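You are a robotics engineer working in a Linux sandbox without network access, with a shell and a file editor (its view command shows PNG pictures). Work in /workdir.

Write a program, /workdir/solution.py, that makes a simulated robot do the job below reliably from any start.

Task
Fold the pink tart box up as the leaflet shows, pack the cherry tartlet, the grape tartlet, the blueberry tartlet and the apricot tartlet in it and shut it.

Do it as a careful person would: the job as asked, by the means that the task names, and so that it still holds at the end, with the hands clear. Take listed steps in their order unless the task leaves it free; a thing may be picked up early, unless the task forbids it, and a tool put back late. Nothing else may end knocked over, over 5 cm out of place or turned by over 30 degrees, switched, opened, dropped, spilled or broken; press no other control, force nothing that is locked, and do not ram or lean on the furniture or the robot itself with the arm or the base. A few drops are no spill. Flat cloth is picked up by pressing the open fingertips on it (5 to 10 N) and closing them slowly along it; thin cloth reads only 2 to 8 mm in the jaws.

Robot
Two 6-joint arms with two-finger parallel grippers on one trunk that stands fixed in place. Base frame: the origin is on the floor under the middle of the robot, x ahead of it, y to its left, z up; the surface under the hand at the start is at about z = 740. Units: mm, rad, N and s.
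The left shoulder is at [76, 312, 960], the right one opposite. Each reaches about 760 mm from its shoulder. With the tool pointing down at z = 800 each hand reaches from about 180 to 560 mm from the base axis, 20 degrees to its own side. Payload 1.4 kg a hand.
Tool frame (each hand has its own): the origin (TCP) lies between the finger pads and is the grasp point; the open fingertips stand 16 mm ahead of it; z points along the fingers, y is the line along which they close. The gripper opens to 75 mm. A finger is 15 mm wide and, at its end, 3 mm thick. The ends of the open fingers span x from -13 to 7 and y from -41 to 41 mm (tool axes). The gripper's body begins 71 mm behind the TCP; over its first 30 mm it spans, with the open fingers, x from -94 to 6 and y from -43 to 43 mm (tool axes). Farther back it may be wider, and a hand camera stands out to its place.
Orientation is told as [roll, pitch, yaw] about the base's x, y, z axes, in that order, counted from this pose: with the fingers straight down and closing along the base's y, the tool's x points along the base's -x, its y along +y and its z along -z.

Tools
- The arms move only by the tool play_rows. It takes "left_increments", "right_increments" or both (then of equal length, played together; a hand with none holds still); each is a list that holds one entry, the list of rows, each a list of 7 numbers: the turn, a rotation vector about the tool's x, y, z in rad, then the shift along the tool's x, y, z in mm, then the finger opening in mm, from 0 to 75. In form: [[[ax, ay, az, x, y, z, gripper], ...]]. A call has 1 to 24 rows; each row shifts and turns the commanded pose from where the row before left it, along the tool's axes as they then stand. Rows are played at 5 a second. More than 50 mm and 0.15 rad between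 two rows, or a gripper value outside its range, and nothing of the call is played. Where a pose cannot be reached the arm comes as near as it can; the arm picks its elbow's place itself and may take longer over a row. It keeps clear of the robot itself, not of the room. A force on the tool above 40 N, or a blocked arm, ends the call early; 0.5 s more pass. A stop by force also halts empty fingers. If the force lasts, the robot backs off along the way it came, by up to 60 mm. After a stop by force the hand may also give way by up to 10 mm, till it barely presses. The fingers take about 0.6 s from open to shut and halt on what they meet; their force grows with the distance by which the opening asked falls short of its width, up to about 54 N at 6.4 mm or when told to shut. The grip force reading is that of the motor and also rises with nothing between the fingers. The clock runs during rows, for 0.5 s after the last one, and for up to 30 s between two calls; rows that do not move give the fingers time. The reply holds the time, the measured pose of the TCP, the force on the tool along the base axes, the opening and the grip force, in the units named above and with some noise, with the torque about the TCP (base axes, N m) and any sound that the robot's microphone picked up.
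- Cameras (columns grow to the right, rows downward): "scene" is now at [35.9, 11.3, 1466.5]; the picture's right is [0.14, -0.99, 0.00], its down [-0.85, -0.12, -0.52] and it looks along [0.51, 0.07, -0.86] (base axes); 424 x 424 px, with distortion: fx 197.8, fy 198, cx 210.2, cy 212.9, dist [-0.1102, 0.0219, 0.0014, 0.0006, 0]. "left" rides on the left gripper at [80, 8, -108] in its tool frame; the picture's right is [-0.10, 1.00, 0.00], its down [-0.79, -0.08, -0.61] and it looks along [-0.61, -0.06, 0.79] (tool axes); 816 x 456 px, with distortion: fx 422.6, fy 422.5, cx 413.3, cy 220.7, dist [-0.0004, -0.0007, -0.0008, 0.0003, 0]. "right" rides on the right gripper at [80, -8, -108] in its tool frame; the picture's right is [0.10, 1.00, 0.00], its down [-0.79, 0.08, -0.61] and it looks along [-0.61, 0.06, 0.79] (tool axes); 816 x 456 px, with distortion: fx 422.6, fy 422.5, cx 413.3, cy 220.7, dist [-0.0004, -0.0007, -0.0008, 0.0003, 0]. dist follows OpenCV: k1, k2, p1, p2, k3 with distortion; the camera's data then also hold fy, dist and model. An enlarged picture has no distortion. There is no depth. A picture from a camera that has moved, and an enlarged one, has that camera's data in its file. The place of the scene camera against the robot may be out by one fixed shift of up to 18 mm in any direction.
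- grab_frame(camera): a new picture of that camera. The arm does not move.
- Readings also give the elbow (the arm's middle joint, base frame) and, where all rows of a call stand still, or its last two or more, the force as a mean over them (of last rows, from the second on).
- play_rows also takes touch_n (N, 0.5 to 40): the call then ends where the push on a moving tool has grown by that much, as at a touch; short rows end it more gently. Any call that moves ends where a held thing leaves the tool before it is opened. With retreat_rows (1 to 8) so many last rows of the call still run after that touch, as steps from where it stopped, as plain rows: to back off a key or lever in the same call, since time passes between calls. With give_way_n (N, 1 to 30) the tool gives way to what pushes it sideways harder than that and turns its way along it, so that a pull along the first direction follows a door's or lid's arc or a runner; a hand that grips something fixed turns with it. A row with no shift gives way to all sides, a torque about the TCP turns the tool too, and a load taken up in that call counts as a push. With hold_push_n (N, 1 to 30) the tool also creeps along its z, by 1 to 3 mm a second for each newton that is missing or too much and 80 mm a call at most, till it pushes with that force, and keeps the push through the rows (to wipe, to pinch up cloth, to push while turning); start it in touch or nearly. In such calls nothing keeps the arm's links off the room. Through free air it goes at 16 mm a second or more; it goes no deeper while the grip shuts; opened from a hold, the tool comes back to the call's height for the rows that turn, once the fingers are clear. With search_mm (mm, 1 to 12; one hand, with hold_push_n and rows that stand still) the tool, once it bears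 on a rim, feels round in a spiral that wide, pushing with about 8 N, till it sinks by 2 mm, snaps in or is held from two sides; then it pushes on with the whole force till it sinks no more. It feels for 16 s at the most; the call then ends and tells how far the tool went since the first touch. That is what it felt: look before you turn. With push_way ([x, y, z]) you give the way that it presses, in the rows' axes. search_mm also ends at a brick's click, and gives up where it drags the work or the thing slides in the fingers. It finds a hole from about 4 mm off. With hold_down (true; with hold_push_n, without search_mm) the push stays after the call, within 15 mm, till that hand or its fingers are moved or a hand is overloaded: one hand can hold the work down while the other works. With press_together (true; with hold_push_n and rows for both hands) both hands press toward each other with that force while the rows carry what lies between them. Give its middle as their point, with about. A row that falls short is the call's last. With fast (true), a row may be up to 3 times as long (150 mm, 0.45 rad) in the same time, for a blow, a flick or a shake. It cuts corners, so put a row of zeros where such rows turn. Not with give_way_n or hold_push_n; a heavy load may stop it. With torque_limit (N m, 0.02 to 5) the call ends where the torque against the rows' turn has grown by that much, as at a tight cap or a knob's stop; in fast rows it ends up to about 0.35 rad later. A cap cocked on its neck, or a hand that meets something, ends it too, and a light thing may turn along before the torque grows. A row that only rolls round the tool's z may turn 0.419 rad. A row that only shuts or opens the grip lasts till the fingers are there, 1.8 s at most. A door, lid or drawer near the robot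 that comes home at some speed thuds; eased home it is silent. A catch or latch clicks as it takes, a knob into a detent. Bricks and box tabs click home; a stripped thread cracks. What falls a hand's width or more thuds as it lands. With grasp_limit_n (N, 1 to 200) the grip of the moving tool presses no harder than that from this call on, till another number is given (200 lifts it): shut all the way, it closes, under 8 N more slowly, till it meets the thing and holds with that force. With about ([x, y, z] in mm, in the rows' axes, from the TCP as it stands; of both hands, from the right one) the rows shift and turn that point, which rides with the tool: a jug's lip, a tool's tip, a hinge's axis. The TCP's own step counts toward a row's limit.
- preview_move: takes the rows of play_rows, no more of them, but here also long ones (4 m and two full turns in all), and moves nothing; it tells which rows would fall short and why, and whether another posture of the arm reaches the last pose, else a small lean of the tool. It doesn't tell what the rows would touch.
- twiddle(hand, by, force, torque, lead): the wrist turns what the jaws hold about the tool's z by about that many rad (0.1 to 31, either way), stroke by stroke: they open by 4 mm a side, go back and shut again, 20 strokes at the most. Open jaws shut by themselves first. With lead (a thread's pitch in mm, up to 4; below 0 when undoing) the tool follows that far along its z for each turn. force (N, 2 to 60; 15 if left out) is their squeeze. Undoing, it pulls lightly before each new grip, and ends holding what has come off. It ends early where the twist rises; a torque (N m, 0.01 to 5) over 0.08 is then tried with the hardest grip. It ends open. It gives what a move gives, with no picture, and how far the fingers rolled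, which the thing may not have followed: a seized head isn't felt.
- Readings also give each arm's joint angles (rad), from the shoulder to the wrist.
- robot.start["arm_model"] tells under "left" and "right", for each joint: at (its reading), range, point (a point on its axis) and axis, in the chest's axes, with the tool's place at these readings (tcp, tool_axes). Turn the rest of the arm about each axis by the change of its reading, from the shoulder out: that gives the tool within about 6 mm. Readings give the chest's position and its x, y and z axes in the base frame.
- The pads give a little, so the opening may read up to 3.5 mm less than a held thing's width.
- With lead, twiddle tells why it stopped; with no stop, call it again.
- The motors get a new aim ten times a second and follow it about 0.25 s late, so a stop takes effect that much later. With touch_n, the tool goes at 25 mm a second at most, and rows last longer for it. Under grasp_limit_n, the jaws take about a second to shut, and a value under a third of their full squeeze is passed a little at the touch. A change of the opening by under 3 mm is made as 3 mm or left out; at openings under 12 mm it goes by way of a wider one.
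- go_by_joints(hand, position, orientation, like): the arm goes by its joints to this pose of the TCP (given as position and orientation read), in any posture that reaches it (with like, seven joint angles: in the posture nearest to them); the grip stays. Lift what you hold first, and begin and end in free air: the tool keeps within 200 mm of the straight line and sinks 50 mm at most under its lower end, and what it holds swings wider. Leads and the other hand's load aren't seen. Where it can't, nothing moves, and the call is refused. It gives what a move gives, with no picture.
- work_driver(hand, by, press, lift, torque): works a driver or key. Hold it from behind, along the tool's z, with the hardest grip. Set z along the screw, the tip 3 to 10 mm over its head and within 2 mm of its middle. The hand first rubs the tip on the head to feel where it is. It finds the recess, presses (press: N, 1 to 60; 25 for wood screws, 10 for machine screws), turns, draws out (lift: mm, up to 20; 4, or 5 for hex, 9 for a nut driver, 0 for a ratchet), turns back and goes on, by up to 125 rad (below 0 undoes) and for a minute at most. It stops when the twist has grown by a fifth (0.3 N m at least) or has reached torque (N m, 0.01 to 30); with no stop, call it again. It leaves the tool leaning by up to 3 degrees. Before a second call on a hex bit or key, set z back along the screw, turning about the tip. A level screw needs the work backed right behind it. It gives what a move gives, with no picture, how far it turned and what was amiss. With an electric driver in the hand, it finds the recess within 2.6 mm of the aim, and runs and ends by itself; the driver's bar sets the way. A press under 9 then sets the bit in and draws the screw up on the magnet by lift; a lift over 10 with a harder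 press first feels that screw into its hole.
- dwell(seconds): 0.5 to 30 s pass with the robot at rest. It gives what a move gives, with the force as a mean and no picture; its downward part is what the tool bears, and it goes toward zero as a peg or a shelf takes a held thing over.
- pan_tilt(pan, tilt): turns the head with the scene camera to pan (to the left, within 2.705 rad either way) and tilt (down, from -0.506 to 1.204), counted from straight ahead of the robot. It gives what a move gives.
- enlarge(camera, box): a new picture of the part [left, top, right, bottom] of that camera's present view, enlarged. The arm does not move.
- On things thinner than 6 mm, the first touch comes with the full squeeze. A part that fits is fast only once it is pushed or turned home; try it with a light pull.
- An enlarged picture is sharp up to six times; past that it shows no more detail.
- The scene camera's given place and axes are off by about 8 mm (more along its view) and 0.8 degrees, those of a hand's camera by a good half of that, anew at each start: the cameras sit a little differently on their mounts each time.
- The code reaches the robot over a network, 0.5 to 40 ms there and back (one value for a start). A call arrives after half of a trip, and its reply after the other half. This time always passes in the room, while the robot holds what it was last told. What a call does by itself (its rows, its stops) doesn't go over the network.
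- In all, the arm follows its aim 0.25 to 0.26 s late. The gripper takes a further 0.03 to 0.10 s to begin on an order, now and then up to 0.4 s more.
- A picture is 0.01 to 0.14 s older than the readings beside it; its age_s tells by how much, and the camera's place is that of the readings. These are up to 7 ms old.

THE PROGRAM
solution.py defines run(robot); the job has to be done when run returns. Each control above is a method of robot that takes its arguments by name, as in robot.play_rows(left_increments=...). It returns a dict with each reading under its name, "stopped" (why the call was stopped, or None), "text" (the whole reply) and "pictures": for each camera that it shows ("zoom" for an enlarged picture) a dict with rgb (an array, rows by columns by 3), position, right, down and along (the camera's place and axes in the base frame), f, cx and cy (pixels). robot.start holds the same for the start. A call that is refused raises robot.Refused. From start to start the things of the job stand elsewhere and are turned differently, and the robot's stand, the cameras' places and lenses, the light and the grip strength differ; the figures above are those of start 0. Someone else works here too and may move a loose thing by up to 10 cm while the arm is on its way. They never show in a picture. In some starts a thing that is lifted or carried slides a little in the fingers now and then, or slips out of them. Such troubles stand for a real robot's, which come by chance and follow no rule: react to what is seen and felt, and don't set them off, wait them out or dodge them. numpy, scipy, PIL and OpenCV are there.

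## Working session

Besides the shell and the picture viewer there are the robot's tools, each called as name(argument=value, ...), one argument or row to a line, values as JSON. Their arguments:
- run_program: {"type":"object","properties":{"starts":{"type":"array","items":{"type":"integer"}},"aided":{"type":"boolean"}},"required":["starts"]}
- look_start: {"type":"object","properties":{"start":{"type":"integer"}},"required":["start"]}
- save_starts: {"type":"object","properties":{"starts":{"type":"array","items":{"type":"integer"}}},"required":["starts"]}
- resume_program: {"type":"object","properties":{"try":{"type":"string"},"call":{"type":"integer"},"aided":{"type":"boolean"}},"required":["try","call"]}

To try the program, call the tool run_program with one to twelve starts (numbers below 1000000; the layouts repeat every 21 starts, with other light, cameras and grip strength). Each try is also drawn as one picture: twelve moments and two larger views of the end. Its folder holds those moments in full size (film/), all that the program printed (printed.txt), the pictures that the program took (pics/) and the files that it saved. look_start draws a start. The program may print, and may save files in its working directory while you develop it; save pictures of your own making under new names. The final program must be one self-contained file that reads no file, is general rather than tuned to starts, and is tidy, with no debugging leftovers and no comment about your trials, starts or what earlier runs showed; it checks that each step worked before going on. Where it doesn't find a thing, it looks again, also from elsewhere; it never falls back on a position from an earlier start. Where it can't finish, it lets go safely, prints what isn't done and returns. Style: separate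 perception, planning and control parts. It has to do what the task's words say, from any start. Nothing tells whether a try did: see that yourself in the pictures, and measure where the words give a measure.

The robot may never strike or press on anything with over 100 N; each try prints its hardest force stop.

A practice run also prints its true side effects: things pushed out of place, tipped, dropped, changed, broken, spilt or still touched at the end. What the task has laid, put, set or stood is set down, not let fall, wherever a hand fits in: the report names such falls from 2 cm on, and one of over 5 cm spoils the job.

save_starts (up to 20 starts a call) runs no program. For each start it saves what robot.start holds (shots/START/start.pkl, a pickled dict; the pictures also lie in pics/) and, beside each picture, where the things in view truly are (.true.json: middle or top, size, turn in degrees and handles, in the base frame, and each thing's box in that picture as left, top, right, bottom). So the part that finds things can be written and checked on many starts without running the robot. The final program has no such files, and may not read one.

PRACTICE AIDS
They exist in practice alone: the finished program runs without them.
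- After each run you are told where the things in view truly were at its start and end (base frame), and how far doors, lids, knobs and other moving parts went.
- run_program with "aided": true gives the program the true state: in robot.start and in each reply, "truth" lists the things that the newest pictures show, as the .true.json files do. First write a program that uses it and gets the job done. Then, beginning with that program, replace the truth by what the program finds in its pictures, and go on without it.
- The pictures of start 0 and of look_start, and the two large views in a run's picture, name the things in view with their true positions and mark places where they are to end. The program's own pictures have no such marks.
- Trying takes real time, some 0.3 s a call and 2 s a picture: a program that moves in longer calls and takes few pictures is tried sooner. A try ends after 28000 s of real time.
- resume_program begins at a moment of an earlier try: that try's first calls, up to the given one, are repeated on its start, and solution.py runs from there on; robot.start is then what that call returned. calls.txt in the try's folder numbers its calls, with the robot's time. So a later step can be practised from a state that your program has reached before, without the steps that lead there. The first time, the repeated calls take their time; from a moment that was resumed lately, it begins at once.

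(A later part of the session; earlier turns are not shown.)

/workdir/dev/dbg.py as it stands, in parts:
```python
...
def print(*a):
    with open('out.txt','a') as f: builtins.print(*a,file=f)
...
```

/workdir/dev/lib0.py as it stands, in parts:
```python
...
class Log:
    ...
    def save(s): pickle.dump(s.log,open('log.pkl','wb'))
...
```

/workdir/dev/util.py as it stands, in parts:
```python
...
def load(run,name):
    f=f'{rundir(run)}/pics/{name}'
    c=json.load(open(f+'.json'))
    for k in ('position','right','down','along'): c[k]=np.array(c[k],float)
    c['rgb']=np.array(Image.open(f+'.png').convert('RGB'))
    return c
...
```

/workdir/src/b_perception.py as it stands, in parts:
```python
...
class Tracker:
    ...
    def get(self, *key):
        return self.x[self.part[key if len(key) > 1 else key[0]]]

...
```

resume_program(
  try="058_start12",
  call=491,
  aided=true,
)

```text
start 12: the program ran to its end; ended at 922 s after 58 calls; force stops 0; side effects: none; picture: runs/060_start12/film.png
truly, at the start (base frame, mm): pink tart box middle [510.0, -142.0, 742.0], turned 180.0 degrees; cherry tartlet middle [628.0, 162.0, 762.0], turned 96.0 degrees; pink tart box inside top [510.0, -143.0, 743.0], turned 180.0 degrees; grape tartlet middle [619.0, 248.0, 762.0], turned 119.0 degrees; blueberry tartlet middle [528.0, 151.0, 762.0], turned 142.0 degrees; apricot tartlet middle [519.0, 237.0, 762.0], turned 165.0 degrees; pink tart box right side middle [404.0, -141.0, 742.0], turned to -0.0 degrees (shut 90.0, open 0.0); pink tart box right front ear middle [404.0, -29.0, 741.0], turned to 0.0 degrees (shut 90.0, open 0.0); pink tart box right back ear middle [404.0, -252.0, 742.0], turned to -0.0 degrees (shut 90.0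, open 0.0); pink tart box front wall middle [510.0, -30.0, 741.0], turned to 0.0 degrees (shut 90.0, open 0.0); pink tart box wall top middle [510.0, -2.0, 741.0], turned to -0.0 degrees (shut 90.0, open 0.0); pink tart box inner wall middle [510.0, 25.0, 741.0], turned to -0.0 degrees (shut 90.0, open 0.0); pink tart box back wall middle [510.0, -253.0, 742.0], turned to -0.0 degrees (shut 90.0, open 0.0); pink tart box right lid wing middle [414.0, -362.0, 741.0], turned to 0.0 degrees (shut 90.0, open 0.0); pink tart box left side middle [616.0, -142.0, 742.0], turned to -0.0 degrees (shut 90.0, open 0.0); pink tart box left front ear middle [616.0, -29.0, 741.0], turned to 0.0 degrees (shut 90.0, open 0.0)
truly, at the end (base frame, mm): pink tart box middle [366.0, -158.0, 741.0], turned 168.0 degrees; cherry tartlet middle [628.0, 162.0, 762.0], turned 96.0 degrees; grape tartlet middle [619.0, 248.0, 762.0], turned 119.0 degrees; blueberry tartlet middle [528.0, 151.0, 762.0], turned 142.0 degrees; apricot tartlet middle [519.0, 237.0, 762.0], turned 165.0 degrees; pink tart box wall top middle [383.0, -77.0, 790.0], turned to 91.6 degrees (shut 90.0, open 0.0); pink tart box front wall middle [383.0, -73.0, 766.0], turned to 89.4 degrees (shut 90.0, open 0.0); pink tart box inner wall middle [382.0, -80.0, 766.0], turned to 87.6 degrees (shut 90.0, open 0.0); pink tart box lid flap middle [381.0, -85.0, 764.0], turned to 84.9 degrees (shut 90.0, open 0.0); pink tart box lid middle [365.0, -165.0, 787.0], turned to 94.7 degrees (shut 90.0, open 0.0); pink tart box back wall middle [348.0, -244.0, 766.0], turned to 87.6 degrees (shut 90.0, open 0.0); pink tart box left side middle [446.0, -175.0, 766.0], turned to 90.3 degrees (shut 90.0, open 0.0); pink tart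 box left lid wing middle [441.0, -179.0, 768.0], turned to 89.8 degrees (shut 90.0, open 0.0); pink tart box right side middle [286.0, -142.0, 766.0], turned to 89.9 degrees (shut 90.0, open 0.0); pastry board middle [573.0, 200.0, 746.0], turned 96.0 degrees; box leaflet middle [787.0, -235.0, 873.0], turned -96.0 degrees
truly, parts that move: pink tart box right side turns from 90 (shut) to 0 (open) degrees: -0 at the start, -0 to 89.9 on the way, 89.9 at the end; pink tart box right front ear turns from 90 (shut) to 0 (open) degrees: 0 at the start, 0 to 0 on the way, 0 at the end; pink tart box right back ear turns from 90 (shut) to 0 (open) degrees: -0 at the start, -0 to 90 on the way, 89.4 at the end; pink tart box front wall turns from 90 (shut) to 0 (open) degrees: 0 at the start, 0 to 89.4 on the way, 89.4 at the end; pink tart box wall top turns from 90 (shut) to 0 (open) degrees: -0 at the start, -0 to 91.6 on the way, 91.6 at the end; pink tart box inner wall turns from 90 (shut) to 0 (open) degrees: -0 at the start, -0 to 87.6 on the way, 87.6 at the end; pink tart box back wall turns from 90 (shut) to 0 (open) degrees: -0 at the start, -0 to 90.5 on the way, 87.6 at the end; pink tart box right lid wing turns from 90 (shut) to 0 (open) degrees: 0 at the start, 0 to 96.6 on the way, 96.1 at the end
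```

```bash
cd /workdir; cut -c1-190 runs/060_start12/out.txt | head -70
```

```text
resumed /workdir/runs/058_start12/cp491.pkl
#492 tuck_flap r[1 4 96] e[1 0 1] F[-1 -1 -2] g0/42 | (375,-151,1)y-12 NS=90 FS=90 front=89 rim=92 inner=88 back=90 lid=65 flap=53 NW=97 FW=90 
#493 tuck_flap r[1 4 93] e[1 1 -2] F[-4 -1 1] g0/43 | lid=67 
#494 tuck_flap r[2 4 97] e[2 1 2] F[3 1 1] g0/42 | (376,-148,1)y-11 lid=64 
#495 tuck_flap r[-0 6 95] e[-0 2 0] F[0 1 4] g0/42 | (376,-147,1)y-11 lid=65 
#496 tuck_flap r[-0 5 94] e[-0 1 -0] F[-2 1 -1] g0/43 | 
#497 tuck_flap l[-30 139 82][29 139 82] e[-0 1 -2] F[5 -2 -1] g60/0 | 
  look#498 l 0.53 71 err(3,-3,-0) 
#499 follow_both l[30 109 81][-30 109 81] e[0 1 -3] F[4 -2 -2] g60/0 r[1 -0 93] e[1 -4 -1] F[-3 -2 -1] g0/43 | (375,-146,1)y-12 NBE=90 FBE=90 
#500 follow_both l[-29 109 85][31 109 85] e[1 1 1] F[-0 1 -2] g60/0 r[-1 0 91] e[-1 -3 -3] F[-3 -1 2] g0/43 | (375,-146,1)y-11 lid=66 
#501 follow_both l[-30 109 84][30 109 84] e[0 1 -0] F[5 -3 -1] g60/0 r[-0 3 95] e[-0 -0 1] F[-0 1 -1] g0/42 | (375,-144,1)y-11 lid=64 flap=55 
#502 follow_both l[29 105 79][-31 105 79] e[-1 -0 2] F[0 1 3] g60/0 r[-0 4 97] e[-0 0 2] F[1 1 1] g0/43 | flap=62 
#503 follow_both l[29 99 69][-31 100 69] e[-1 -1 -2] F[-3 5 0] g60/0 r[-1 4 94] e[-1 0 -1] F[-1 -0 4] g0/42 | (375,-145,1)y-11 back=89 lid=68 flap=71 
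#504 follow_both l[29 98 69][-30 98 69] e[-1 -3 -2] F[4 -1 -2] g60/0 r[1 3 95] e[1 -1 0] F[4 -1 -0] g0/43 | (376,-147,1)y-11 
#505 follow_both l[30 100 71][-29 100 71] e[1 -1 0] F[4 -4 -1] g60/0 r[1 3 96] e[1 -0 1] F[-2 -2 -0] g0/42 | flap=67 
#506 follow_both l[-30 102 64][30 102 64] e[-0 6 -1] F[-0 3 1] g60/0 r[0 5 92] e[0 2 -3] F[-3 -2 3] g0/42 | (375,-147,1)y-11 lid=69 
#507 follow_both l[30 96 66][-30 96 66] e[-0 -0 1] F[-5 6 -0] g60/0 r[0 3 95] e[0 -0 1] F[3 -1 2] g0/42 | back=88 flap=73 
#508 follow_both l[30 88 61][-30 88 61] e[-0 -2 -0] F[-6 6 0] g60/0 r[0 3 95] e[0 -0 0] F[-3 -4 3] g0/42 | flap=85 
#509 follow_both l[30 82 56][-30 83 57] e[-0 -1 -1] F[-6 6 -1] g60/0 r[0 4 94] e[0 0 -1] F[-3 -2 4] g0/42 | flap=94 
#510 follow_both l[30 71 58][-30 71 58] e[-0 -5 2] F[-5 6 -1] g60/0 r[0 1 96] e[0 -2 1] F[3 -1 2] g0/42 | flap=109 
#511 follow_both l[-29 76 55][31 75 55] e[1 -0 -1] F[2 0 -0] g60/0 r[0 4 93] e[0 1 -2] F[-4 -3 4] g0/43 | (376,-147,1)y-11 back=89 flap=108 
#512 tuck_flap r[1 6 86] e[1 -0 -3] F[1 -3 9] g0/43 | lid=73 flap=106 
#513 tuck_flap r[1 4 86] e[1 -2 -2] F[0 0 1] g0/42 | 
#514 tuck_flap r[-0 5 86] e[-0 -1 -2] F[1 -2 -1] g0/42 | (375,-147,1)y-11 back=88 lid=74 flap=105 
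#515 tuck_flap r[-2 5 87] e[-2 -1 -2] F[0 -2 -2] g0/42 | (375,-148,1)y-11 back=87 lid=75 flap=103 
#516 tuck_flap r[-2 3 86] e[-2 -3 -2] F[2 1 -1] g0/42 | back=86 lid=76 flap=102 
#517 tuck_flap r[-3 6 86] e[-3 -2 3] F[-0 -3 9] g0/42 | back=88 lid=74 flap=104 
#518 tuck_flap r[-3 8 86] e[-3 -0 3] F[-2 -5 12] g0/42 | back=90 lid=72 flap=107 
#519 tuck_flap r[-2 8 85] e[-2 -0 3] F[-5 -5 14] g0/42 | (375,-147,1)y-11 
#520 tuck_flap r[-2 6 77] e[-2 -2 -6] F[-2 -5 13] g0/42 | back=86 lid=80 flap=105 
#521 tuck_flap r[-1 6 78] e[-1 -2 -5] F[-1 -2 2] g0/43 | 
#522 tuck_flap r[-1 7 78] e[-1 -3 0] F[-4 -4 9] g0/43 | (376,-147,1)y-11 
#523 tuck_flap r[-1 9 74] e[-1 -1 -4] F[-1 -2 4] g0/42 | lid=83 flap=104 
#524 tuck_flap r[-0 13 74] e[-0 3 -4] F[1 0 -2] g0/43 | (375,-154,1)y-11 lid=84 flap=91 
#525 tuck_flap r[10 19 95] e[10 9 18] F[-0 0 -2] g0/42 | (375,-155,1)y-11 
#526 tuck_flap r[0 7 77] e[0 -3 -0] F[-1 0 2] g0/43 | 
#527 tuck_flap r[-0 6 71] e[-0 -6 -1] F[1 -1 3] g0/42 | 
#528 tuck_flap r[-1 14 71] e[-1 2 -0] F[-0 -1 3] g0/43 | 
#529 tuck_flap r[-1 15 71] e[-1 4 -0] F[-5 -0 1] g0/42 | 
#530 tuck_flap r[1 11 73] e[1 0 2] F[5 2 -0] g0/42 | 
reached 4
#531 tuck_flap l[-30 139 63][30 139 63] e[-0 3 -3] F[5 -3 -2] g60/0 | 
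  look#532 l 0.57 43 err(3,-3,-0) 
== CP 532 t=860 tuck | (375,-155,1)y-11 NS=90 FS=90 front=89 rim=92 back=87 lid=85 flap=91 NW=96 FW=90 
#533 press_lid r[6 14 70] e[6 1 6] F[0 1 3] g0/43 | 
#534 press_lid r[6 15 67] e[6 2 3] F[-0 -1 3] g0/42 | lid=87 
#535 press_lid r[5 16 66] e[5 4 2] F[2 -1 4] g0/42 | (374,-154,1)y-11 
#536 press_lid r[-4 11 62] e[-4 -1 -2] F[-3 0 1] g0/43 | (366,-156,1)y-11 lid=89 flap=90 
#537 press_lid r[-3 12 62] e[-3 -1 -2] F[-4 -2 1] g0/42 | (367,-156,1)y-11 
#538 press_lid r[1 13 61] e[1 0 2] F[0 -1 4] g0/42 | (368,-155,1)y-12 
#539 press_lid r[1 14 59] e[1 1 0] F[-0 0 2] g0/42 | lid=90 
#540 press_lid r[1 14 54] e[1 1 0] F[-1 1 2] g0/42 | lid=93 flap=86 
#541 press_lid r[1 9 50] e[1 -5 -4] F[-0 1 6] g0/42 | (367,-157,1)y-12 lid=95 flap=85 
#543 press_lid r[3 -76 168] e[3 0 4] F[1 1 -2] g0/42 | (366,-158,1)y-12 
  look#545 l 0.80 49 err(3,-3,-0) 
(366,-158,1)y-12 NS=90 FS=90 front=89 rim=92 back=88 lid=95 flap=85 NW=96 FW=90 
  look#547 l 0.76 45 err(3,-3,-0) 
(366,-158,1)y-12 NS=90 FS=90 front=89 rim=92 back=88 lid=95 flap=85 NW=96 FW=90 
  look#549 l 0.78 46 err(3,-3,-0) 
(366,-158,1)y-12 NS=90 FS=90 front=89 rim=92 back=88 lid=95 flap=85 NW=96 FW=90 
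== CP 549 t=922 press | (366,-158,1)y-12 NS=90 FS=90 front=89 rim=92 back=88 lid=95 flap=85 NW=96 FW=90 
END 549 922.4 (366,-158,1)y-12 NS=90 FS=90 front=89 rim=92 back=88 lid=95 flap=85 NW=96 FW=90 
```

```bash
cd /workdir; cp -r src bak/src_060; cat src/b_perception.py
```

```text
# ======================================================================================
# Perception
# ======================================================================================

class Camera:
    """A picture with its lens.  The pose's axes are right, down and along."""

    def __init__(self, picture):
        self.rgb = np.asarray(picture["rgb"])
        self.focal = vec(picture["f"], picture.get("fy") or picture["f"])
        self.centre = vec(picture["cx"], picture["cy"])
        dist = picture.get("dist")
        self.dist = np.zeros(5) if dist is None else vec(*dist)
        self.given = pose(axes(picture["along"], picture["right"]), picture["position"])
        self.pose = self.given

    def project(self, points):
        local = (points - self.pose[:3, 3]) @ self.pose[:3, :3]
        depth = np.maximum(local[..., 2], 1.0)
        x, y = local[..., 0] / depth, local[..., 1] / depth
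        k1, k2, p1, p2, k3 = self.dist
        r2 = np.minimum(x * x + y * y, 4.0)
        gain = 1 + r2 * (k1 + r2 * (k2 + r2 * k3))
        bent = np.stack([x * gain + 2 * p1 * x * y + p2 * (r2 + 2 * x * x),
                         y * gain + p1 * (r2 + 2 * y * y) + 2 * p2 * x * y], -1)
        return bent * self.focal + self.centre

    def slopes(self, points):
        """Pixels per mm of each point's motion along x, y and z."""
        at = self.project(points)
        return np.stack([self.project(points + 0.1 * axis) - at for axis in np.eye(3)], -1) / 0.1

    def shows(self, pixels, border=3):
        height, width = self.rgb.shape[:2]
        return ((pixels > border) & (pixels < vec(width, height) - 1 - border)).all(-1)


def sample(image, pixels, order=1):
    return map_coordinates(image, [pixels[..., 1], pixels[..., 0]], order=order, mode="nearest")


def image_normals(slopes, tangents, outward):
    along = unit(np.einsum("nij,nj->ni", slopes, tangents))
    normals = along[:, ::-1] * [1, -1]
    return normals * np.sign((normals * np.einsum("nij,nj->ni", slopes, outward)).sum(1))[:, None]


def find_drops(image, pixels, normals, reach, blocked=None):
    """Along each normal, within its reach: where the image falls most steeply, and by how much."""
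    steps = np.arange(-np.ceil(reach.max()) - 1.5, np.ceil(reach.max()) + 1.6, 0.5)
    lines = pixels[:, None] + normals[:, None] * steps[:, None]
    beside = 1.5 * normals[:, None, ::-1] * [1, -1]
    profile = (sample(image, lines - beside) + sample(image, lines) + sample(image, lines + beside)) / 3
    drops, steps = profile[:, :-4] - profile[:, 4:], steps[2:-2]
    if blocked is not None:
        drops = drops * (1 - sample(blocked, lines[:, 2:-2], 0))
    favour = np.clip(1 - 0.5 * (steps / (reach[:, None] + 0.5)) ** 2, 0, 1) * (np.abs(steps) <= reach[:, None])
    best = np.clip((drops * favour).argmax(1), 1, len(steps) - 2)
    before, peak, after = (drops[np.arange(len(best)), best + k] for k in (-1, 0, 1))
    shift = np.clip(0.5 * (before - after) / np.minimum(before - 2 * peak + after, -1e-6), -1, 1)
    return steps[best] + 0.5 * shift, np.where(peak >= np.maximum(before, after), peak, 0.0)


def points_along(a, b, spacing, inset=1.5):
    length = np.linalg.norm(b - a)
    count = int((length - 2 * inset) / spacing + 0.6)
    shares = (inset + (np.arange(count) + 0.5) / max(count, 1) * (length - 2 * inset)) / length
    return a + shares[:, None] * (b - a)


def make_edge_points():
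    """Points on the blank's cut edges and creases: place, direction, outward normal, panel, edge, kind."""
    rows = []

    def add(name, a, b, outward, crease):
        for point in points_along(a, b, 5.0):
            rows.append((*point, CARD / 2, *unit(b - a), 0, *outward, 0, list(PANELS).index(name), add.edge, crease))
        add.edge += 1

    add.edge = 0
    for panel in PANELS.values():
        for a, b in panel.cuts:
            normal = unit(b - a)[::-1] * [1, -1]
            add(panel.name, a, b, normal * np.sign(normal @ (a - panel.middle)), 0)
        if panel.parent:
            a, b = (vec(*p, 0) - panel.pivot for p in panel.outline[[0, -1]])
            a, b = (panel.pivot[:2] + panel.axis[:2] * (p @ panel.axis) for p in (a, b))
            normal = panel.axis[1::-1] * [1, -1]
            add(panel.name, a, b, normal * np.sign(normal @ (a - panel.middle)), 1)
    for slot in SLOTS:
        for a, b in zip(slot, slot[1:]):
            add("base", a, b, unit(slot[:4].mean(0) - (a + b) / 2), 0)
    rows = np.array(rows)
    return rows[:, :3], rows[:, 3:6], rows[:, 6:9], rows[:, 9].astype(int), rows[:, 10].astype(int), rows[:, 11] > 0


EDGE_AT, EDGE_ALONG, EDGE_OUT, EDGE_PANEL, EDGE_ID, EDGE_IS_CREASE = make_edge_points()
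MOVED_BY = np.array([[hinge in lineage(name) for hinge in HINGES] for name in PANELS])
PARENT_OF = np.array([list(PANELS).index(panel.parent or "base") for panel in PANELS.values()])


def moved_by(creases):
    """Which panels these creases move."""
    return MOVED_BY[:, [HINGES.index(crease) for crease in creases]].any(1)


def panels_hit(poses, eye, points):
    """For each panel and sight line: how far behind the point the line meets the panel (nan: not at all)."""
    behind = np.full((len(PANELS), len(points)), np.nan)
    for i, (name, panel) in enumerate(PANELS.items()):
        rotation, origin = poses[name][:3, :3], poses[name][:3, 3]
        start, ends = (eye - origin) @ rotation, (points - origin) @ rotation
        ways = unit(ends - start)
        travel = (CARD / 2 - start[2]) / np.where(np.abs(ways[:, 2]) < 1e-6, 1e-6, ways[:, 2])
        hit = (panel.outside(start + ways * travel[:, None]) < 0) & (travel > 0)
        behind[i, hit] = (travel - np.linalg.norm(ends - start, axis=1))[hit]
    return behind


def visible_edges(poses, eye):
    """The box's edge points that an eye sees with card on their inner side and something else outside."""
    placed = np.array(list(poses.values()))
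    rotations = placed[EDGE_PANEL, :3, :3]
    points = np.einsum("nij,nj->ni", rotations, EDGE_AT) + placed[EDGE_PANEL, :3, 3]
    along, outward = (np.einsum("nij,nj->ni", rotations, v) for v in (EDGE_ALONG, EDGE_OUT))
    view = unit(eye - points)
    facing = (rotations[:, :, 2] * view).sum(1)
    cut_shows = ((outward * view).sum(1) > 0.15) & ~EDGE_IS_CREASE
    across = unit(cross(along, view))
    across *= np.sign((across * outward).sum(1))[:, None]
    parent_inward = np.einsum("nij,nj->ni", placed[PARENT_OF[EDGE_PANEL], :3, :3], EDGE_OUT)
    on_skyline = (parent_inward * across).sum(1) < 0.05
    points = points + CARD / 2 * np.where(EDGE_IS_CREASE[:, None], across, np.sign(facing)[:, None] * rotations[:, :, 2])
    own = np.arange(len(PANELS))[:, None] == EDGE_PANEL
    before = np.where(own, np.nan, panels_hit(poses, eye, points - 1.5 * across))
    beyond = np.where(own, np.nan, panels_hit(poses, eye, points + 2.0 * across))
    hidden = (before < -2.5).any(0) | (beyond < -2.5).any(0)
    against_card = (beyond > -2.5).any(0)
    usable = (np.abs(facing) > 0.2) & ~hidden & (cut_shows | ~against_card) & (on_skyline | ~EDGE_IS_CREASE)
    return np.flatnonzero(usable), points[usable], along[usable], across[usable]


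def finger_edges(opening):
    """Points, directions and outward normals of the fingers' outline as their own camera sees it."""
    pieces = [((6.5, 2.36, 13.3), (6.5, 6.37, -9.3), 8, EY), ((6.5, 6.97, -12.3), (6.5, 23.56, -52), 10, EY),
              ((6.5, 0.9, 14.26), (6.5, 2.1, 14.26), 3, EZ)]
    if opening > 50:
        pieces += [((-8.68, 0, 12.26), (-19.25, 0, 0.1), 5, -EY), ((-20.25, 0, -1.9), (-42.23, 0, -35), 8, -EY)]
    rows = [np.r_[(point + EY * opening / 2) * side, np.subtract(b, a) * side, outward * side]
            for side in (vec(1, 1, 1), vec(1, -1, 1)) for a, b, count, outward in pieces
            for point in np.linspace(a, b, count)]
    return np.split(np.array(rows), 3, axis=1)


def card_brightness(rgb):
    """An image in which the pink card is brighter than the table, its own cut edges and the robot."""
    rgb = rgb.astype(np.float32)
    return cv2.GaussianBlur(rgb[..., 2] - 0.45 * rgb[..., 1], (0, 0), 0.8)


def robot_shapes(tool, joints, opening):
    """Convex pieces that enclose one arm, as (corners, padding)."""
    def block(xs, ys, zs):
        return apply(tool, [(x, y, z) for x in xs for y in ys for z in zs])

    shapes = [(block((-94, 6), (-48, 48), (-101, -60)), 3), (apply(tool, [(-44, 0, -95), (-44, 0, -175)]), 35),
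              (apply(tool, [(-20, 0, -125), (80, 0, -120)]), 14), (apply(tool, [(80, 0, -110)]), 24),
              (joints[4:6], 50), (joints[3:5], 55), (joints[2:4], 50), (joints[1:3], 55)]
    for s in (1, -1):
        finger = [(7, 0, 15), (-8, 0, 15), (7, 3, 15), (-8, 3, 15), (7, 0, -62), (7, 27, -62), (-70, 0, -62), (-70, 27, -62)]
        shapes.append((apply(tool, (finger + EY * opening / 2) * [1, s, 1]), 2))
    return shapes


def paint_shapes(camera, shapes):
    mask = np.zeros(camera.rgb.shape[:2], np.uint8)
    for corners, padding in shapes:
        cloud = (corners[:, None] + padding * np.vstack([np.eye(3), -np.eye(3), unit(np.indices((2, 2, 2)).reshape(3, -1).T - 0.5)])).reshape(-1, 3)
        depth = (cloud - camera.pose[:3, 3]) @ camera.pose[:3, 2]
        if (depth > 15).sum() >= 3:
            pixels = np.clip(camera.project(cloud[depth > 15]), -8000, 8000).astype(np.int32)
            cv2.fillConvexPoly(mask, cv2.convexHull(pixels), 1)
    return mask


def top_view(camera, corner, size, scale, height=TABLE):
    """The picture laid onto a level plane: rows run along x from the corner, columns along y."""
    grid = np.indices((size[0] // scale, size[1] // scale)).transpose(1, 2, 0) * scale + corner
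    pixels = camera.project(np.dstack([grid, np.full(grid.shape[:2], height)])).astype(np.float32)
    return cv2.remap(camera.rgb, pixels[..., 0], pixels[..., 1], cv2.INTER_LINEAR).astype(np.float32)


def find_blank(camera):
    """Place and turn of the flat blank on the table, and how well a pink patch there has its shape (up to 1)."""
    corner, scale, half = vec(-250, -1000), 4, 95
    view = top_view(camera, corner, (1300, 2000), scale)
    pinkness = np.log(view + 8) @ np.float32([1, -2, 1])
    masks = [(pinkness > level).astype(np.float32) for level in (0.0, 0.07, 0.15)]
    found = []
    for yaw in np.radians(np.arange(-180, 180, 4)):
        shape = np.zeros((2 * half + 1, 2 * half + 1), np.float32)
        for panel in PANELS.values():
            cv2.fillPoly(shape, [np.round(panel.outline @ turn(EZ * yaw)[:2, :2].T / scale + half).astype(np.int32)[:, ::-1]], 1)
        ring = cv2.dilate(shape, np.ones((13, 13))) - shape
        for mask in masks:
            _, score, _, (column, row) = cv2.minMaxLoc(cv2.matchTemplate(mask, shape / shape.sum() - ring / ring.sum(), cv2.TM_CCORR))
            found.append((score, *(corner + scale * (vec(row, column) + half)), yaw))
    score, *place = max(found)
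    return place, score


WOBBLE = vec(0.0015, 0.0015, 0.002, 0.003, 0.003, 0.003)
WOBBLE_REACH = 0.8


class Tracker:
    """Kalman filter over the arms' and cameras' errors and the box's place and crease angles."""

    def __init__(self, chains):
        self.chains = chains
        spreads = {"head": [12] * 3 + [0.012] * 3, "box": [20, 20, 0.1, 0.0005, 0.0005, 0.05], "creases": [0.002] * len(HINGES)}
        for hand in HANDS:
            spreads.update({(hand, "joints"): [0.03] * 6, (hand, "wobble"): WOBBLE,
                            (hand, "base"): [8, 8, 5, 0.015, 0.015, 0.002], (hand, "mount"): [4] * 3 + [0.007] * 3})
        ends = np.cumsum([len(spread) for spread in spreads.values()])
        self.part = {key: np.arange(end - len(spread), end) for (key, spread), end in zip(spreads.items(), ends)}
        self.cov = np.diag(np.concatenate(list(spreads.values())) ** 2)
        self.x = np.zeros(len(self.cov))
        self.x[self.part["box"][2]] = TABLE
        self.seen_at = {hand: np.zeros(6) for hand in HANDS}

    def get(self, *key):
        return self.x[self.part[key if len(key) > 1 else key[0]]]

    # ---- what is believed ----

    def box(self):
        values = self.get("box")
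        return pose(turn(EZ * values[5]) @ turn([*values[3:5], 0]), values[:3])

    def angles(self):
        return dict(zip(HINGES, self.get("creases")))

    def panels(self):
        return fold(self.box(), self.angles())

    def arm_errors(self, hand, q):
        """The arm's true base pose, and what to add to its joint readings near posture q."""
        base = self.get(hand, "base")
        lasting = np.exp(-np.linalg.norm(q - self.seen_at[hand]) / WOBBLE_REACH)
        return (pose(position=base[:3]) @ turn_about(self.chains[hand].points[0], base[3:]),
                self.get(hand, "joints") + lasting * self.get(hand, "wobble"))

    def links(self, hand, q):
        base, offsets = self.arm_errors(hand, q)
        tool, points, directions = self.chains[hand].links(q + offsets)
        return base @ tool, apply(base, points), directions @ base[:3, :3].T

    def solve(self, hand, goal, near):
        """Joint readings at which the tool truly stands at a pose, and the miss."""
        base, offsets = self.arm_errors(hand, near)
        q, miss = self.chains[hand].solve(np.linalg.inv(base) @ goal, near + offsets)
        return q - self.arm_errors(hand, q - offsets)[1], miss

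    def mount(self, hand):
        s = 1 if hand == "left" else -1
        error = self.get(hand, "mount")
        return pose(turn(error[3:]) @ axes((-0.609, -0.06 * s, 0.791), (-0.097 * s, 0.995, 0)), vec(80, 8 * s, -108) + error[:3])

    def place(self, camera, source, q=None):
        """Set a camera's pose to the believed one; return the filter's entries that move it, and their twists."""
        if source == "head":
            error = self.get("head")
            camera.pose = pose(position=error[:3]) @ turn_about(camera.given[:3, 3], error[3:]) @ camera.given
            return self.part["head"], rigid_twists(camera.pose[:3, 3])
        tool, points, directions = self.links(source, q)
        camera.pose = tool @ self.mount(source)
        joints = hinge_twist(points, directions)
        return (np.concatenate([self.part[source, key] for key in ("joints", "wobble", "base", "mount")]),
                np.vstack([joints, joints, rigid_twists(points[0]), rigid_twists(camera.pose[:3, 3], tool[:3, :3])]))

    # ---- what has been done ----

    def reset(self, index, value, spread):
        self.x[index] = value
        self.cov[index, :] = self.cov[:, index] = 0
        self.cov[index, index] = np.square(spread)

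    def expect(self, crease, angle, spread):
        self.reset(self.part["creases"][HINGES.index(crease)], angle, spread)

    def box_may_move(self, shift, twist, by=(0, 0, 0)):
        index = self.part["box"][[0, 1, 5]]
        self.x[index] += by
        self.cov[index, index] += np.square([shift, shift, twist])

    def arm_moved(self, hand, q):
        lasting = np.exp(-np.linalg.norm(q - self.seen_at[hand]) / WOBBLE_REACH) * 0.9
        index = self.part[hand, "wobble"]
        self.x[index] *= lasting
        self.cov[index, :] *= lasting
        self.cov[:, index] *= lasting
        self.cov[index, index] += (1 - lasting ** 2) * WOBBLE ** 2
        self.seen_at[hand] = q.copy()

    # ---- what is seen ----

    def update(self, measure, reaches):
        """Iterated, robust update.  measure(reach, cov) gives rows of (jacobian, miss, spread, weight)."""
        prior, information = self.x.copy(), np.linalg.inv(self.cov)
        total = information
        for reach in reaches:
            jacobian, miss, spread, weight = measure(reach)
            step = np.zeros_like(prior)
            for scale in (max(1.0, reach / 2), max(1.0, reach / 4), max(1.0, reach / 8)):
                left = (miss - jacobian @ step) / spread
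                weights = weight / (spread * scale) ** 2 / (1 + (left / (1.5 * scale)) ** 2) ** 2
                total = information + jacobian.T @ (jacobian * weights[:, None])
                step = np.linalg.solve(total, jacobian.T @ (weights * miss) - information @ (self.x - prior))
            self.x = self.x + step
        self.cov = np.linalg.inv(total)
        self.cov = (self.cov + self.cov.T) / 2
        return np.abs(miss - jacobian @ step) < 2.5 * spread

    def see_fingers(self, camera, hand, opening):
        """Find how the hand's camera sits from the outline of its own fingers."""
        darkness = -cv2.GaussianBlur(camera.rgb.astype(np.float32).mean(2), (0, 0), 0.7)
        points, along, outward = finger_edges(opening)

        def measure(reach):
            camera.pose = self.mount(hand)
            slopes = camera.slopes(points)
            normals = image_normals(slopes, along, outward)
            miss, drop = find_drops(darkness, camera.project(points), normals, np.full(len(points), reach))
            pull = np.einsum("ni,nij->nj", normals, slopes)
            jacobian = np.zeros((len(points), len(self.x)))
            jacobian[:, self.part[hand, "mount"]] = -np.hstack([pull, cross(points, pull)]) @ rigid_twists(camera.pose[:3, 3]).T
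            return jacobian, miss, np.full(len(points), 0.5), 0.5 * (drop > 15)

        return self.update(measure, (35, 25, 15, 8, 4, 2, 2)).mean()

    def edges_in_view(self, camera, poses, blocked, panels):
        """Of the chosen panels' edge points that the camera sees: index, place, pixel, normal, slopes and depth."""
        index, points, along, outward = visible_edges(poses, camera.pose[:3, 3])
        pixels = camera.project(points)
        depth = (points - camera.pose[:3, 3]) @ camera.pose[:3, 2]
        keep = panels[EDGE_PANEL[index]] & camera.shows(pixels) & (depth > 30) & (sample(blocked, pixels, 0) == 0)
        slopes = camera.slopes(points[keep])
        return index[keep], points[keep], pixels[keep], image_normals(slopes, along[keep], outward[keep]), slopes, depth[keep]

    def choose(self, camera, blocked, candidates):
        """Of several settings of some creases, the one whose edges the picture bears out best, and how well."""
        image, scores = card_brightness(camera.rgb), []
        for candidate in candidates:
            poses = fold(self.box(), {**self.angles(), **candidate})
            index, _, pixels, normals, _, depth = self.edges_in_view(camera, poses, blocked, moved_by(candidate))
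            drop = find_drops(image, pixels, normals, 0.8 + 0.7 * camera.focal[0] / depth, blocked)[1] if len(index) else depth
            scores.append((np.minimum(drop / 14, 1) - 0.4).sum())
        self.last_scores = np.array(scores)
        best = np.convolve(scores, [0.25, 0.5, 0.25], "same").argmax()
        return candidates[best], scores[best]

    def see_box(self, camera, source, q, blocked, ignore=()):
        """Fit the box's edges in a picture.  Returns the share and number of the edge points in view that fit."""
        image = card_brightness(camera.rgb)
        doubt = self.cov.copy()
        last = {}

        def measure(reach):
            entries, twists = self.place(camera, source, q)
            poses = self.panels()
            index, points, pixels, normals, slopes, depth = self.edges_in_view(camera, poses, blocked, ~moved_by(ignore))
            jacobian = np.zeros((len(index), len(self.x)))
            if len(index) == 0:
                last.update(index=index, found=np.zeros(0, bool), pixels=pixels, normals=pixels, miss=depth)
                return jacobian, depth, depth, depth
            pull = np.einsum("ni,nij->nj", normals, slopes)
            lines = np.hstack([pull, cross(points, pull)])
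            creases = np.array([hinge_twist(apply(poses[name], PANELS[name].pivot), poses[name][:3, :3] @ PANELS[name].axis)
                                for name in HINGES])
            jacobian[:, entries] = -lines @ twists.T
            jacobian[:, self.part["box"]] = lines @ rigid_twists(poses["base"][:3, 3]).T
            jacobian[:, self.part["creases"]] = lines @ creases.T * MOVED_BY[EDGE_PANEL[index]]
            spread = np.hypot(0.4, np.where(EDGE_IS_CREASE[index], 0.6, 0.25) * camera.focal[0] / depth)
            unsure = np.sqrt(np.einsum("ni,ij,nj->n", jacobian, doubt, jacobian))
            miss, drop = find_drops(image, pixels, normals, np.minimum(3 * unsure + 3 * spread, reach + spread), blocked)
            found = drop > 6
            crowd = np.bincount(EDGE_ID[index], found)[EDGE_ID[index]]
            last.update(index=index, found=found, pixels=pixels, normals=normals, miss=miss)
            return jacobian, miss, spread, found / (1 + crowd / 4)

        fits = self.update(measure, (70, 45, 30, 20, 12, 7, 4, 2, 2)) & last["found"]
        self.place(camera, source, q)
        self.last_fit = dict(last, fits=fits)
        return fits.sum() / max(len(fits), 1), fits.sum()


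class Eyes:
    """Takes the pictures and keeps the tracker up to date with them."""

    def __init__(self, robot, arms, tracker):
        self.robot, self.arms, self.tracker = robot, arms, tracker
        self.wide = None

    def turn_head(self, point):
        self.robot.pan_tilt(pan=float(np.arctan2(point[1], point[0])), tilt=1.05)

    def wide_view(self):
        self.wide = Camera(self.robot.grab_frame(camera="scene")["pictures"]["scene"])
        self.tracker.place(self.wide, "head")
        return self.wide

    def see_blank(self):
        """Find the flat blank anew.  Returns whether it was found."""
        place, score = find_blank(self.wide_view())
        if score < 0.45:
            return False
        self.tracker.reset(self.tracker.part["box"][[0, 1, 5]], place, [15, 15, 0.05])
        self.look_from_head((0, -70, 0), 300)
        return self.look_from_head((0, 20, 0))[0] > 0.5

    def zoom(self, point, radius):
        """The head's enlarged view of what lies within a radius of a point."""
        half = max(36, radius * self.wide.focal[0] / ((point - self.wide.pose[:3, 3]) @ self.wide.pose[:3, 2]))
        middle = np.clip(self.wide.project(point), half, len(self.wide.rgb) - 1 - half)
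        box = [int(v) for v in (*(middle - half), *(middle + half))]
        camera = Camera(self.robot.enlarge(camera="scene", box=box)["pictures"]["zoom"])
        self.tracker.place(camera, "head")
        return camera

    def hand_view(self, hand):
        camera = Camera(self.robot.grab_frame(camera=hand)["pictures"][hand])
        self.tracker.arm_moved(hand, self.arms[hand].q)
        self.tracker.place(camera, hand, self.arms[hand].q)
        return camera

    def robot_mask(self, camera, source):
        shapes = []
        for hand, arm in self.arms.items():
            own = robot_shapes(*self.tracker.links(hand, arm.q)[:2], arm.opening)
            shapes += own if hand != source else own[:1] + own[-2:]
        return paint_shapes(camera, shapes)

    def fit(self, camera, source, candidates=()):
        """Update the box from a picture.  Candidates are possible settings of creases whose angles are open."""
        tracker, q = self.tracker, None if source == "head" else self.arms[source].q
        blocked = self.robot_mask(camera, source)
        if candidates:
            doubt = tracker.cov.copy()
            tracker.see_box(camera, source, q, blocked, ignore=candidates[0])
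            tracker.cov = doubt
            for crease, angle in tracker.choose(camera, blocked, candidates)[0].items():
                tracker.expect(crease, angle, 0.04)
        return tracker.see_box(camera, source, q, blocked)

    def look(self, hand, candidates=()):
        return self.fit(self.hand_view(hand), hand, candidates)

    def look_from_head(self, point=(0, 0, 0), radius=190, candidates=()):
        return self.fit(self.zoom(apply(self.tracker.box(), point), radius), "head", candidates)

    def check_mount(self, hand):
        camera = self.hand_view(hand)
        self.tracker.see_fingers(camera, hand, self.arms[hand].opening)
        self.tracker.place(camera, hand, self.arms[hand].q)
        return self.fit(camera, hand)
```

```bash
cd /workdir; python3 - <<'E'
import json,glob,collections
names=collections.Counter()
for s in range(20):
    T={}
    for f in glob.glob(f'shots/{s}/pics/*.true.json'):
        d=json.load(open(f)); 
        for t in (d if isinstance(d,list) else d.get('things',d.get('truth'))): T[t['name']]=t
    for n in T: names[n]+=1
    g=lambda n:T[n].get('centre') or T[n].get('top')
    print(s,'box',g('pink tart box')[:2],'board',[round(v) for v in g('pastry board')[:2]],round(T['pastry board']['yaw']),*[(n[0],round(g(n)[0]),round(g(n)[1])) for n in sorted(T) if 'tartlet' in n])
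print({k:v for k,v in names.items() if 'pink' not in k})
print([T[n] for n in T if 'cherry' in n or 'board' in n])
E
grep -l . /dev/null; ls runs/0*/pics/*zoom*.png | head -3
```

```text
runs/003_start0/pics/004_zoom.png
runs/003_start0/pics/005_zoom.png
runs/003_start0/pics/006_zoom.pngTraceback (most recent call last):
  File "<stdin>", line 10, in <module>
  File "<stdin>", line 9, in <lambda>
KeyError: 'pastry board'
```

```bash
cd /workdir; python3 - <<'E'
import json,glob
from PIL import Image
W=Image.new('RGB',(1600,900)); k=0
for s in range(20):
    for cam in ('left','scene'):
        f=glob.glob(f'shots/{s}/pics/*{cam}.true.json')[0]
        d=json.load(open(f)); L=d if isinstance(d,list) else d.get('things',d.get('truth'))
        bs=[t['box'] for t in L if 'tartlet' in t['name'] and 'box' in t]
        if len(bs)>=3 and cam=='left' and k<12:
            l,t,r,b=min(x[0] for x in bs),min(x[1] for x in bs),max(x[2] for x in bs),max(x[3] for x in bs)
            cx,cy=(l+r)/2,(t+b)/2; h=max((r-l)/4,(b-t)/3)*0.6
            im=Image.open(f.replace('.true.json','.png')).convert('RGB').crop((cx-4*h,cy-3*h,cx+4*h,cy+3*h)).resize((400,300),Image.LANCZOS)
            W.paste(im,((k%4)*400,(k//4)*300)); k+=1; print(s,end=' ')
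W.save('tmp/m.png')
E
```

```text
2 3 4 5 6 7 8 9 10 13 14 15 
```

```bash
cd /workdir; python3 - <<'E'
import json,glob,collections
names=collections.Counter()
for s in range(20):
    T={}
    for f in glob.glob(f'shots/{s}/pics/*.true.json'):
        d=json.load(open(f)); 
        for t in (d if isinstance(d,list) else d.get('things',d.get('truth'))): T[t['name']]=t
    for n in T: names[n]+=1
    g=lambda n:T[n].get('centre') or T[n].get('top')
    b=[n for n in T if 'board' in n or 'tray' in n or 'plate' in n]
    print(s,'box',g('pink tart box')[:2],[(n,[round(v) for v in g(n)[:2]],round(T[n]['yaw'])) for n in b],*[(n[0],round(g(n)[0]),round(g(n)[1])) for n in sorted(T) if 'tartlet' in n])
print({k:v for k,v in names.items() if 'pink' not in k})
print([T[n] for n in T if 'cherry' in n or 'board' in n])
E
```

```text
0 box [360.0, -191.0] [] ('a', 494, 160) ('b', 440, 228) ('c', 362, 165) ('g', 415, 98)
1 box [460.0, -191.0] [('pastry board', [500, 222], 159)] ('a', 442, 190) ('b', 523, 160) ('c', 558, 253) ('g', 478, 283)
2 box [460.0, -191.0] [('pastry board', [384, 227], 151)] ('a', 323, 204) ('b', 398, 163) ('c', 446, 250) ('g', 370, 292)
3 box [410.0, -191.0] [('pastry board', [343, 248], -152)] ('a', 329, 183) ('b', 405, 224) ('c', 357, 312) ('g', 281, 271)
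4 box [410.0, -241.0] [('pastry board', [345, 168], 151)] ('a', 284, 145) ('b', 359, 103) ('c', 407, 191) ('g', 332, 232)
5 box [460.0, -291.0] [('pastry board', [382, 135], -144)] ('a', 376, 69) ('b', 446, 119) ('c', 388, 201) ('g', 318, 150)
6 box [410.0, -92.0] [('pastry board', [377, 348], -124)] ('a', 394, 284) ('b', 442, 356) ('c', 359, 411) ('g', 311, 340)
7 box [360.0, -191.0] [('pastry board', [327, 231], 80)] ('a', 285, 282) ('b', 270, 197) ('c', 369, 180) ('g', 383, 265)
8 box [460.0, -191.0] [('pastry board', [385, 215], 144)] ('a', 321, 200) ('b', 390, 149) ('c', 449, 229) ('g', 380, 280)
9 box [460.0, -91.0] [('pastry board', [407, 248], 53)] ('a', 394, 312) ('b', 342, 244) ('c', 421, 183) ('g', 473, 251)
10 box [410.0, -191.0] [] ('a', 407, 131) ('b', 493, 140) ('c', 483, 240) ('g', 397, 231)
11 box [360.0, -191.0] [('pastry board', [286, 231], 153)] ('a', 225, 206) ('b', 301, 167) ('c', 347, 256) ('g', 270, 295)
12 box [510.0, -142.0] [] ('a', 519, 237) ('b', 528, 151) ('c', 628, 162) ('g', 619, 248)
13 box [510.0, -142.0] [('pastry board', [490, 216], 100)] ('a', 433, 249) ('b', 448, 164) ('c', 547, 182) ('g', 532, 267)
14 box [410.0, -241.0] [('pastry board', [317, 145], 164)] ('a', 262, 109) ('b', 345, 85) ('c', 373, 181) ('g', 290, 205)
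15 box [510.0, -192.0] [('pastry board', [431, 211], 148)] ('a', 367, 192) ('b', 440, 146) ('c', 494, 230) ('g', 421, 276)
16 box [510.0, -142.0] [('pastry board', [450, 236], 99)] ('a', 394, 271) ('b', 408, 186) ('c', 506, 201) ('g', 493, 286)
17 box [460.0, -191.0] [] ('a', 352, 242) ('b', 358, 157) ('c', 458, 164) ('g', 452, 249)
18 box [460.0, -141.0] [('pastry board', [453, 284], -96)] ('a', 498, 236) ('b', 507, 321) ('c', 408, 332) ('g', 399, 246)
19 box [460.0, -191.0] [('pastry board', [347, 142], -17)] ('a', 403, 177) ('b', 320, 202) ('c', 291, 106) ('g', 374, 82)
{'cherry tartlet': 20, 'grape tartlet': 20, 'blueberry tartlet': 20, 'apricot tartlet': 20, 'pastry board': 16}
[{'name': 'cherry tartlet', 'centre': [291.0, 106.0, 762.0], 'size': [54.0, 53.0, 20.0], 'yaw': -17.0, 'tilt': 0, 'foot_top_z': [752.0, 772.0], 'box': [352, -18, 433, 35]}, {'name': 'pastry board', 'centre': [347.0, 142.0, 746.0], 'size': [160.0, 200.0, 12.0], 'yaw': -17.0, 'tilt': 0, 'foot_top_z': [740.0, 752.0], 'box': [310, -18, 612, 166]}]
```

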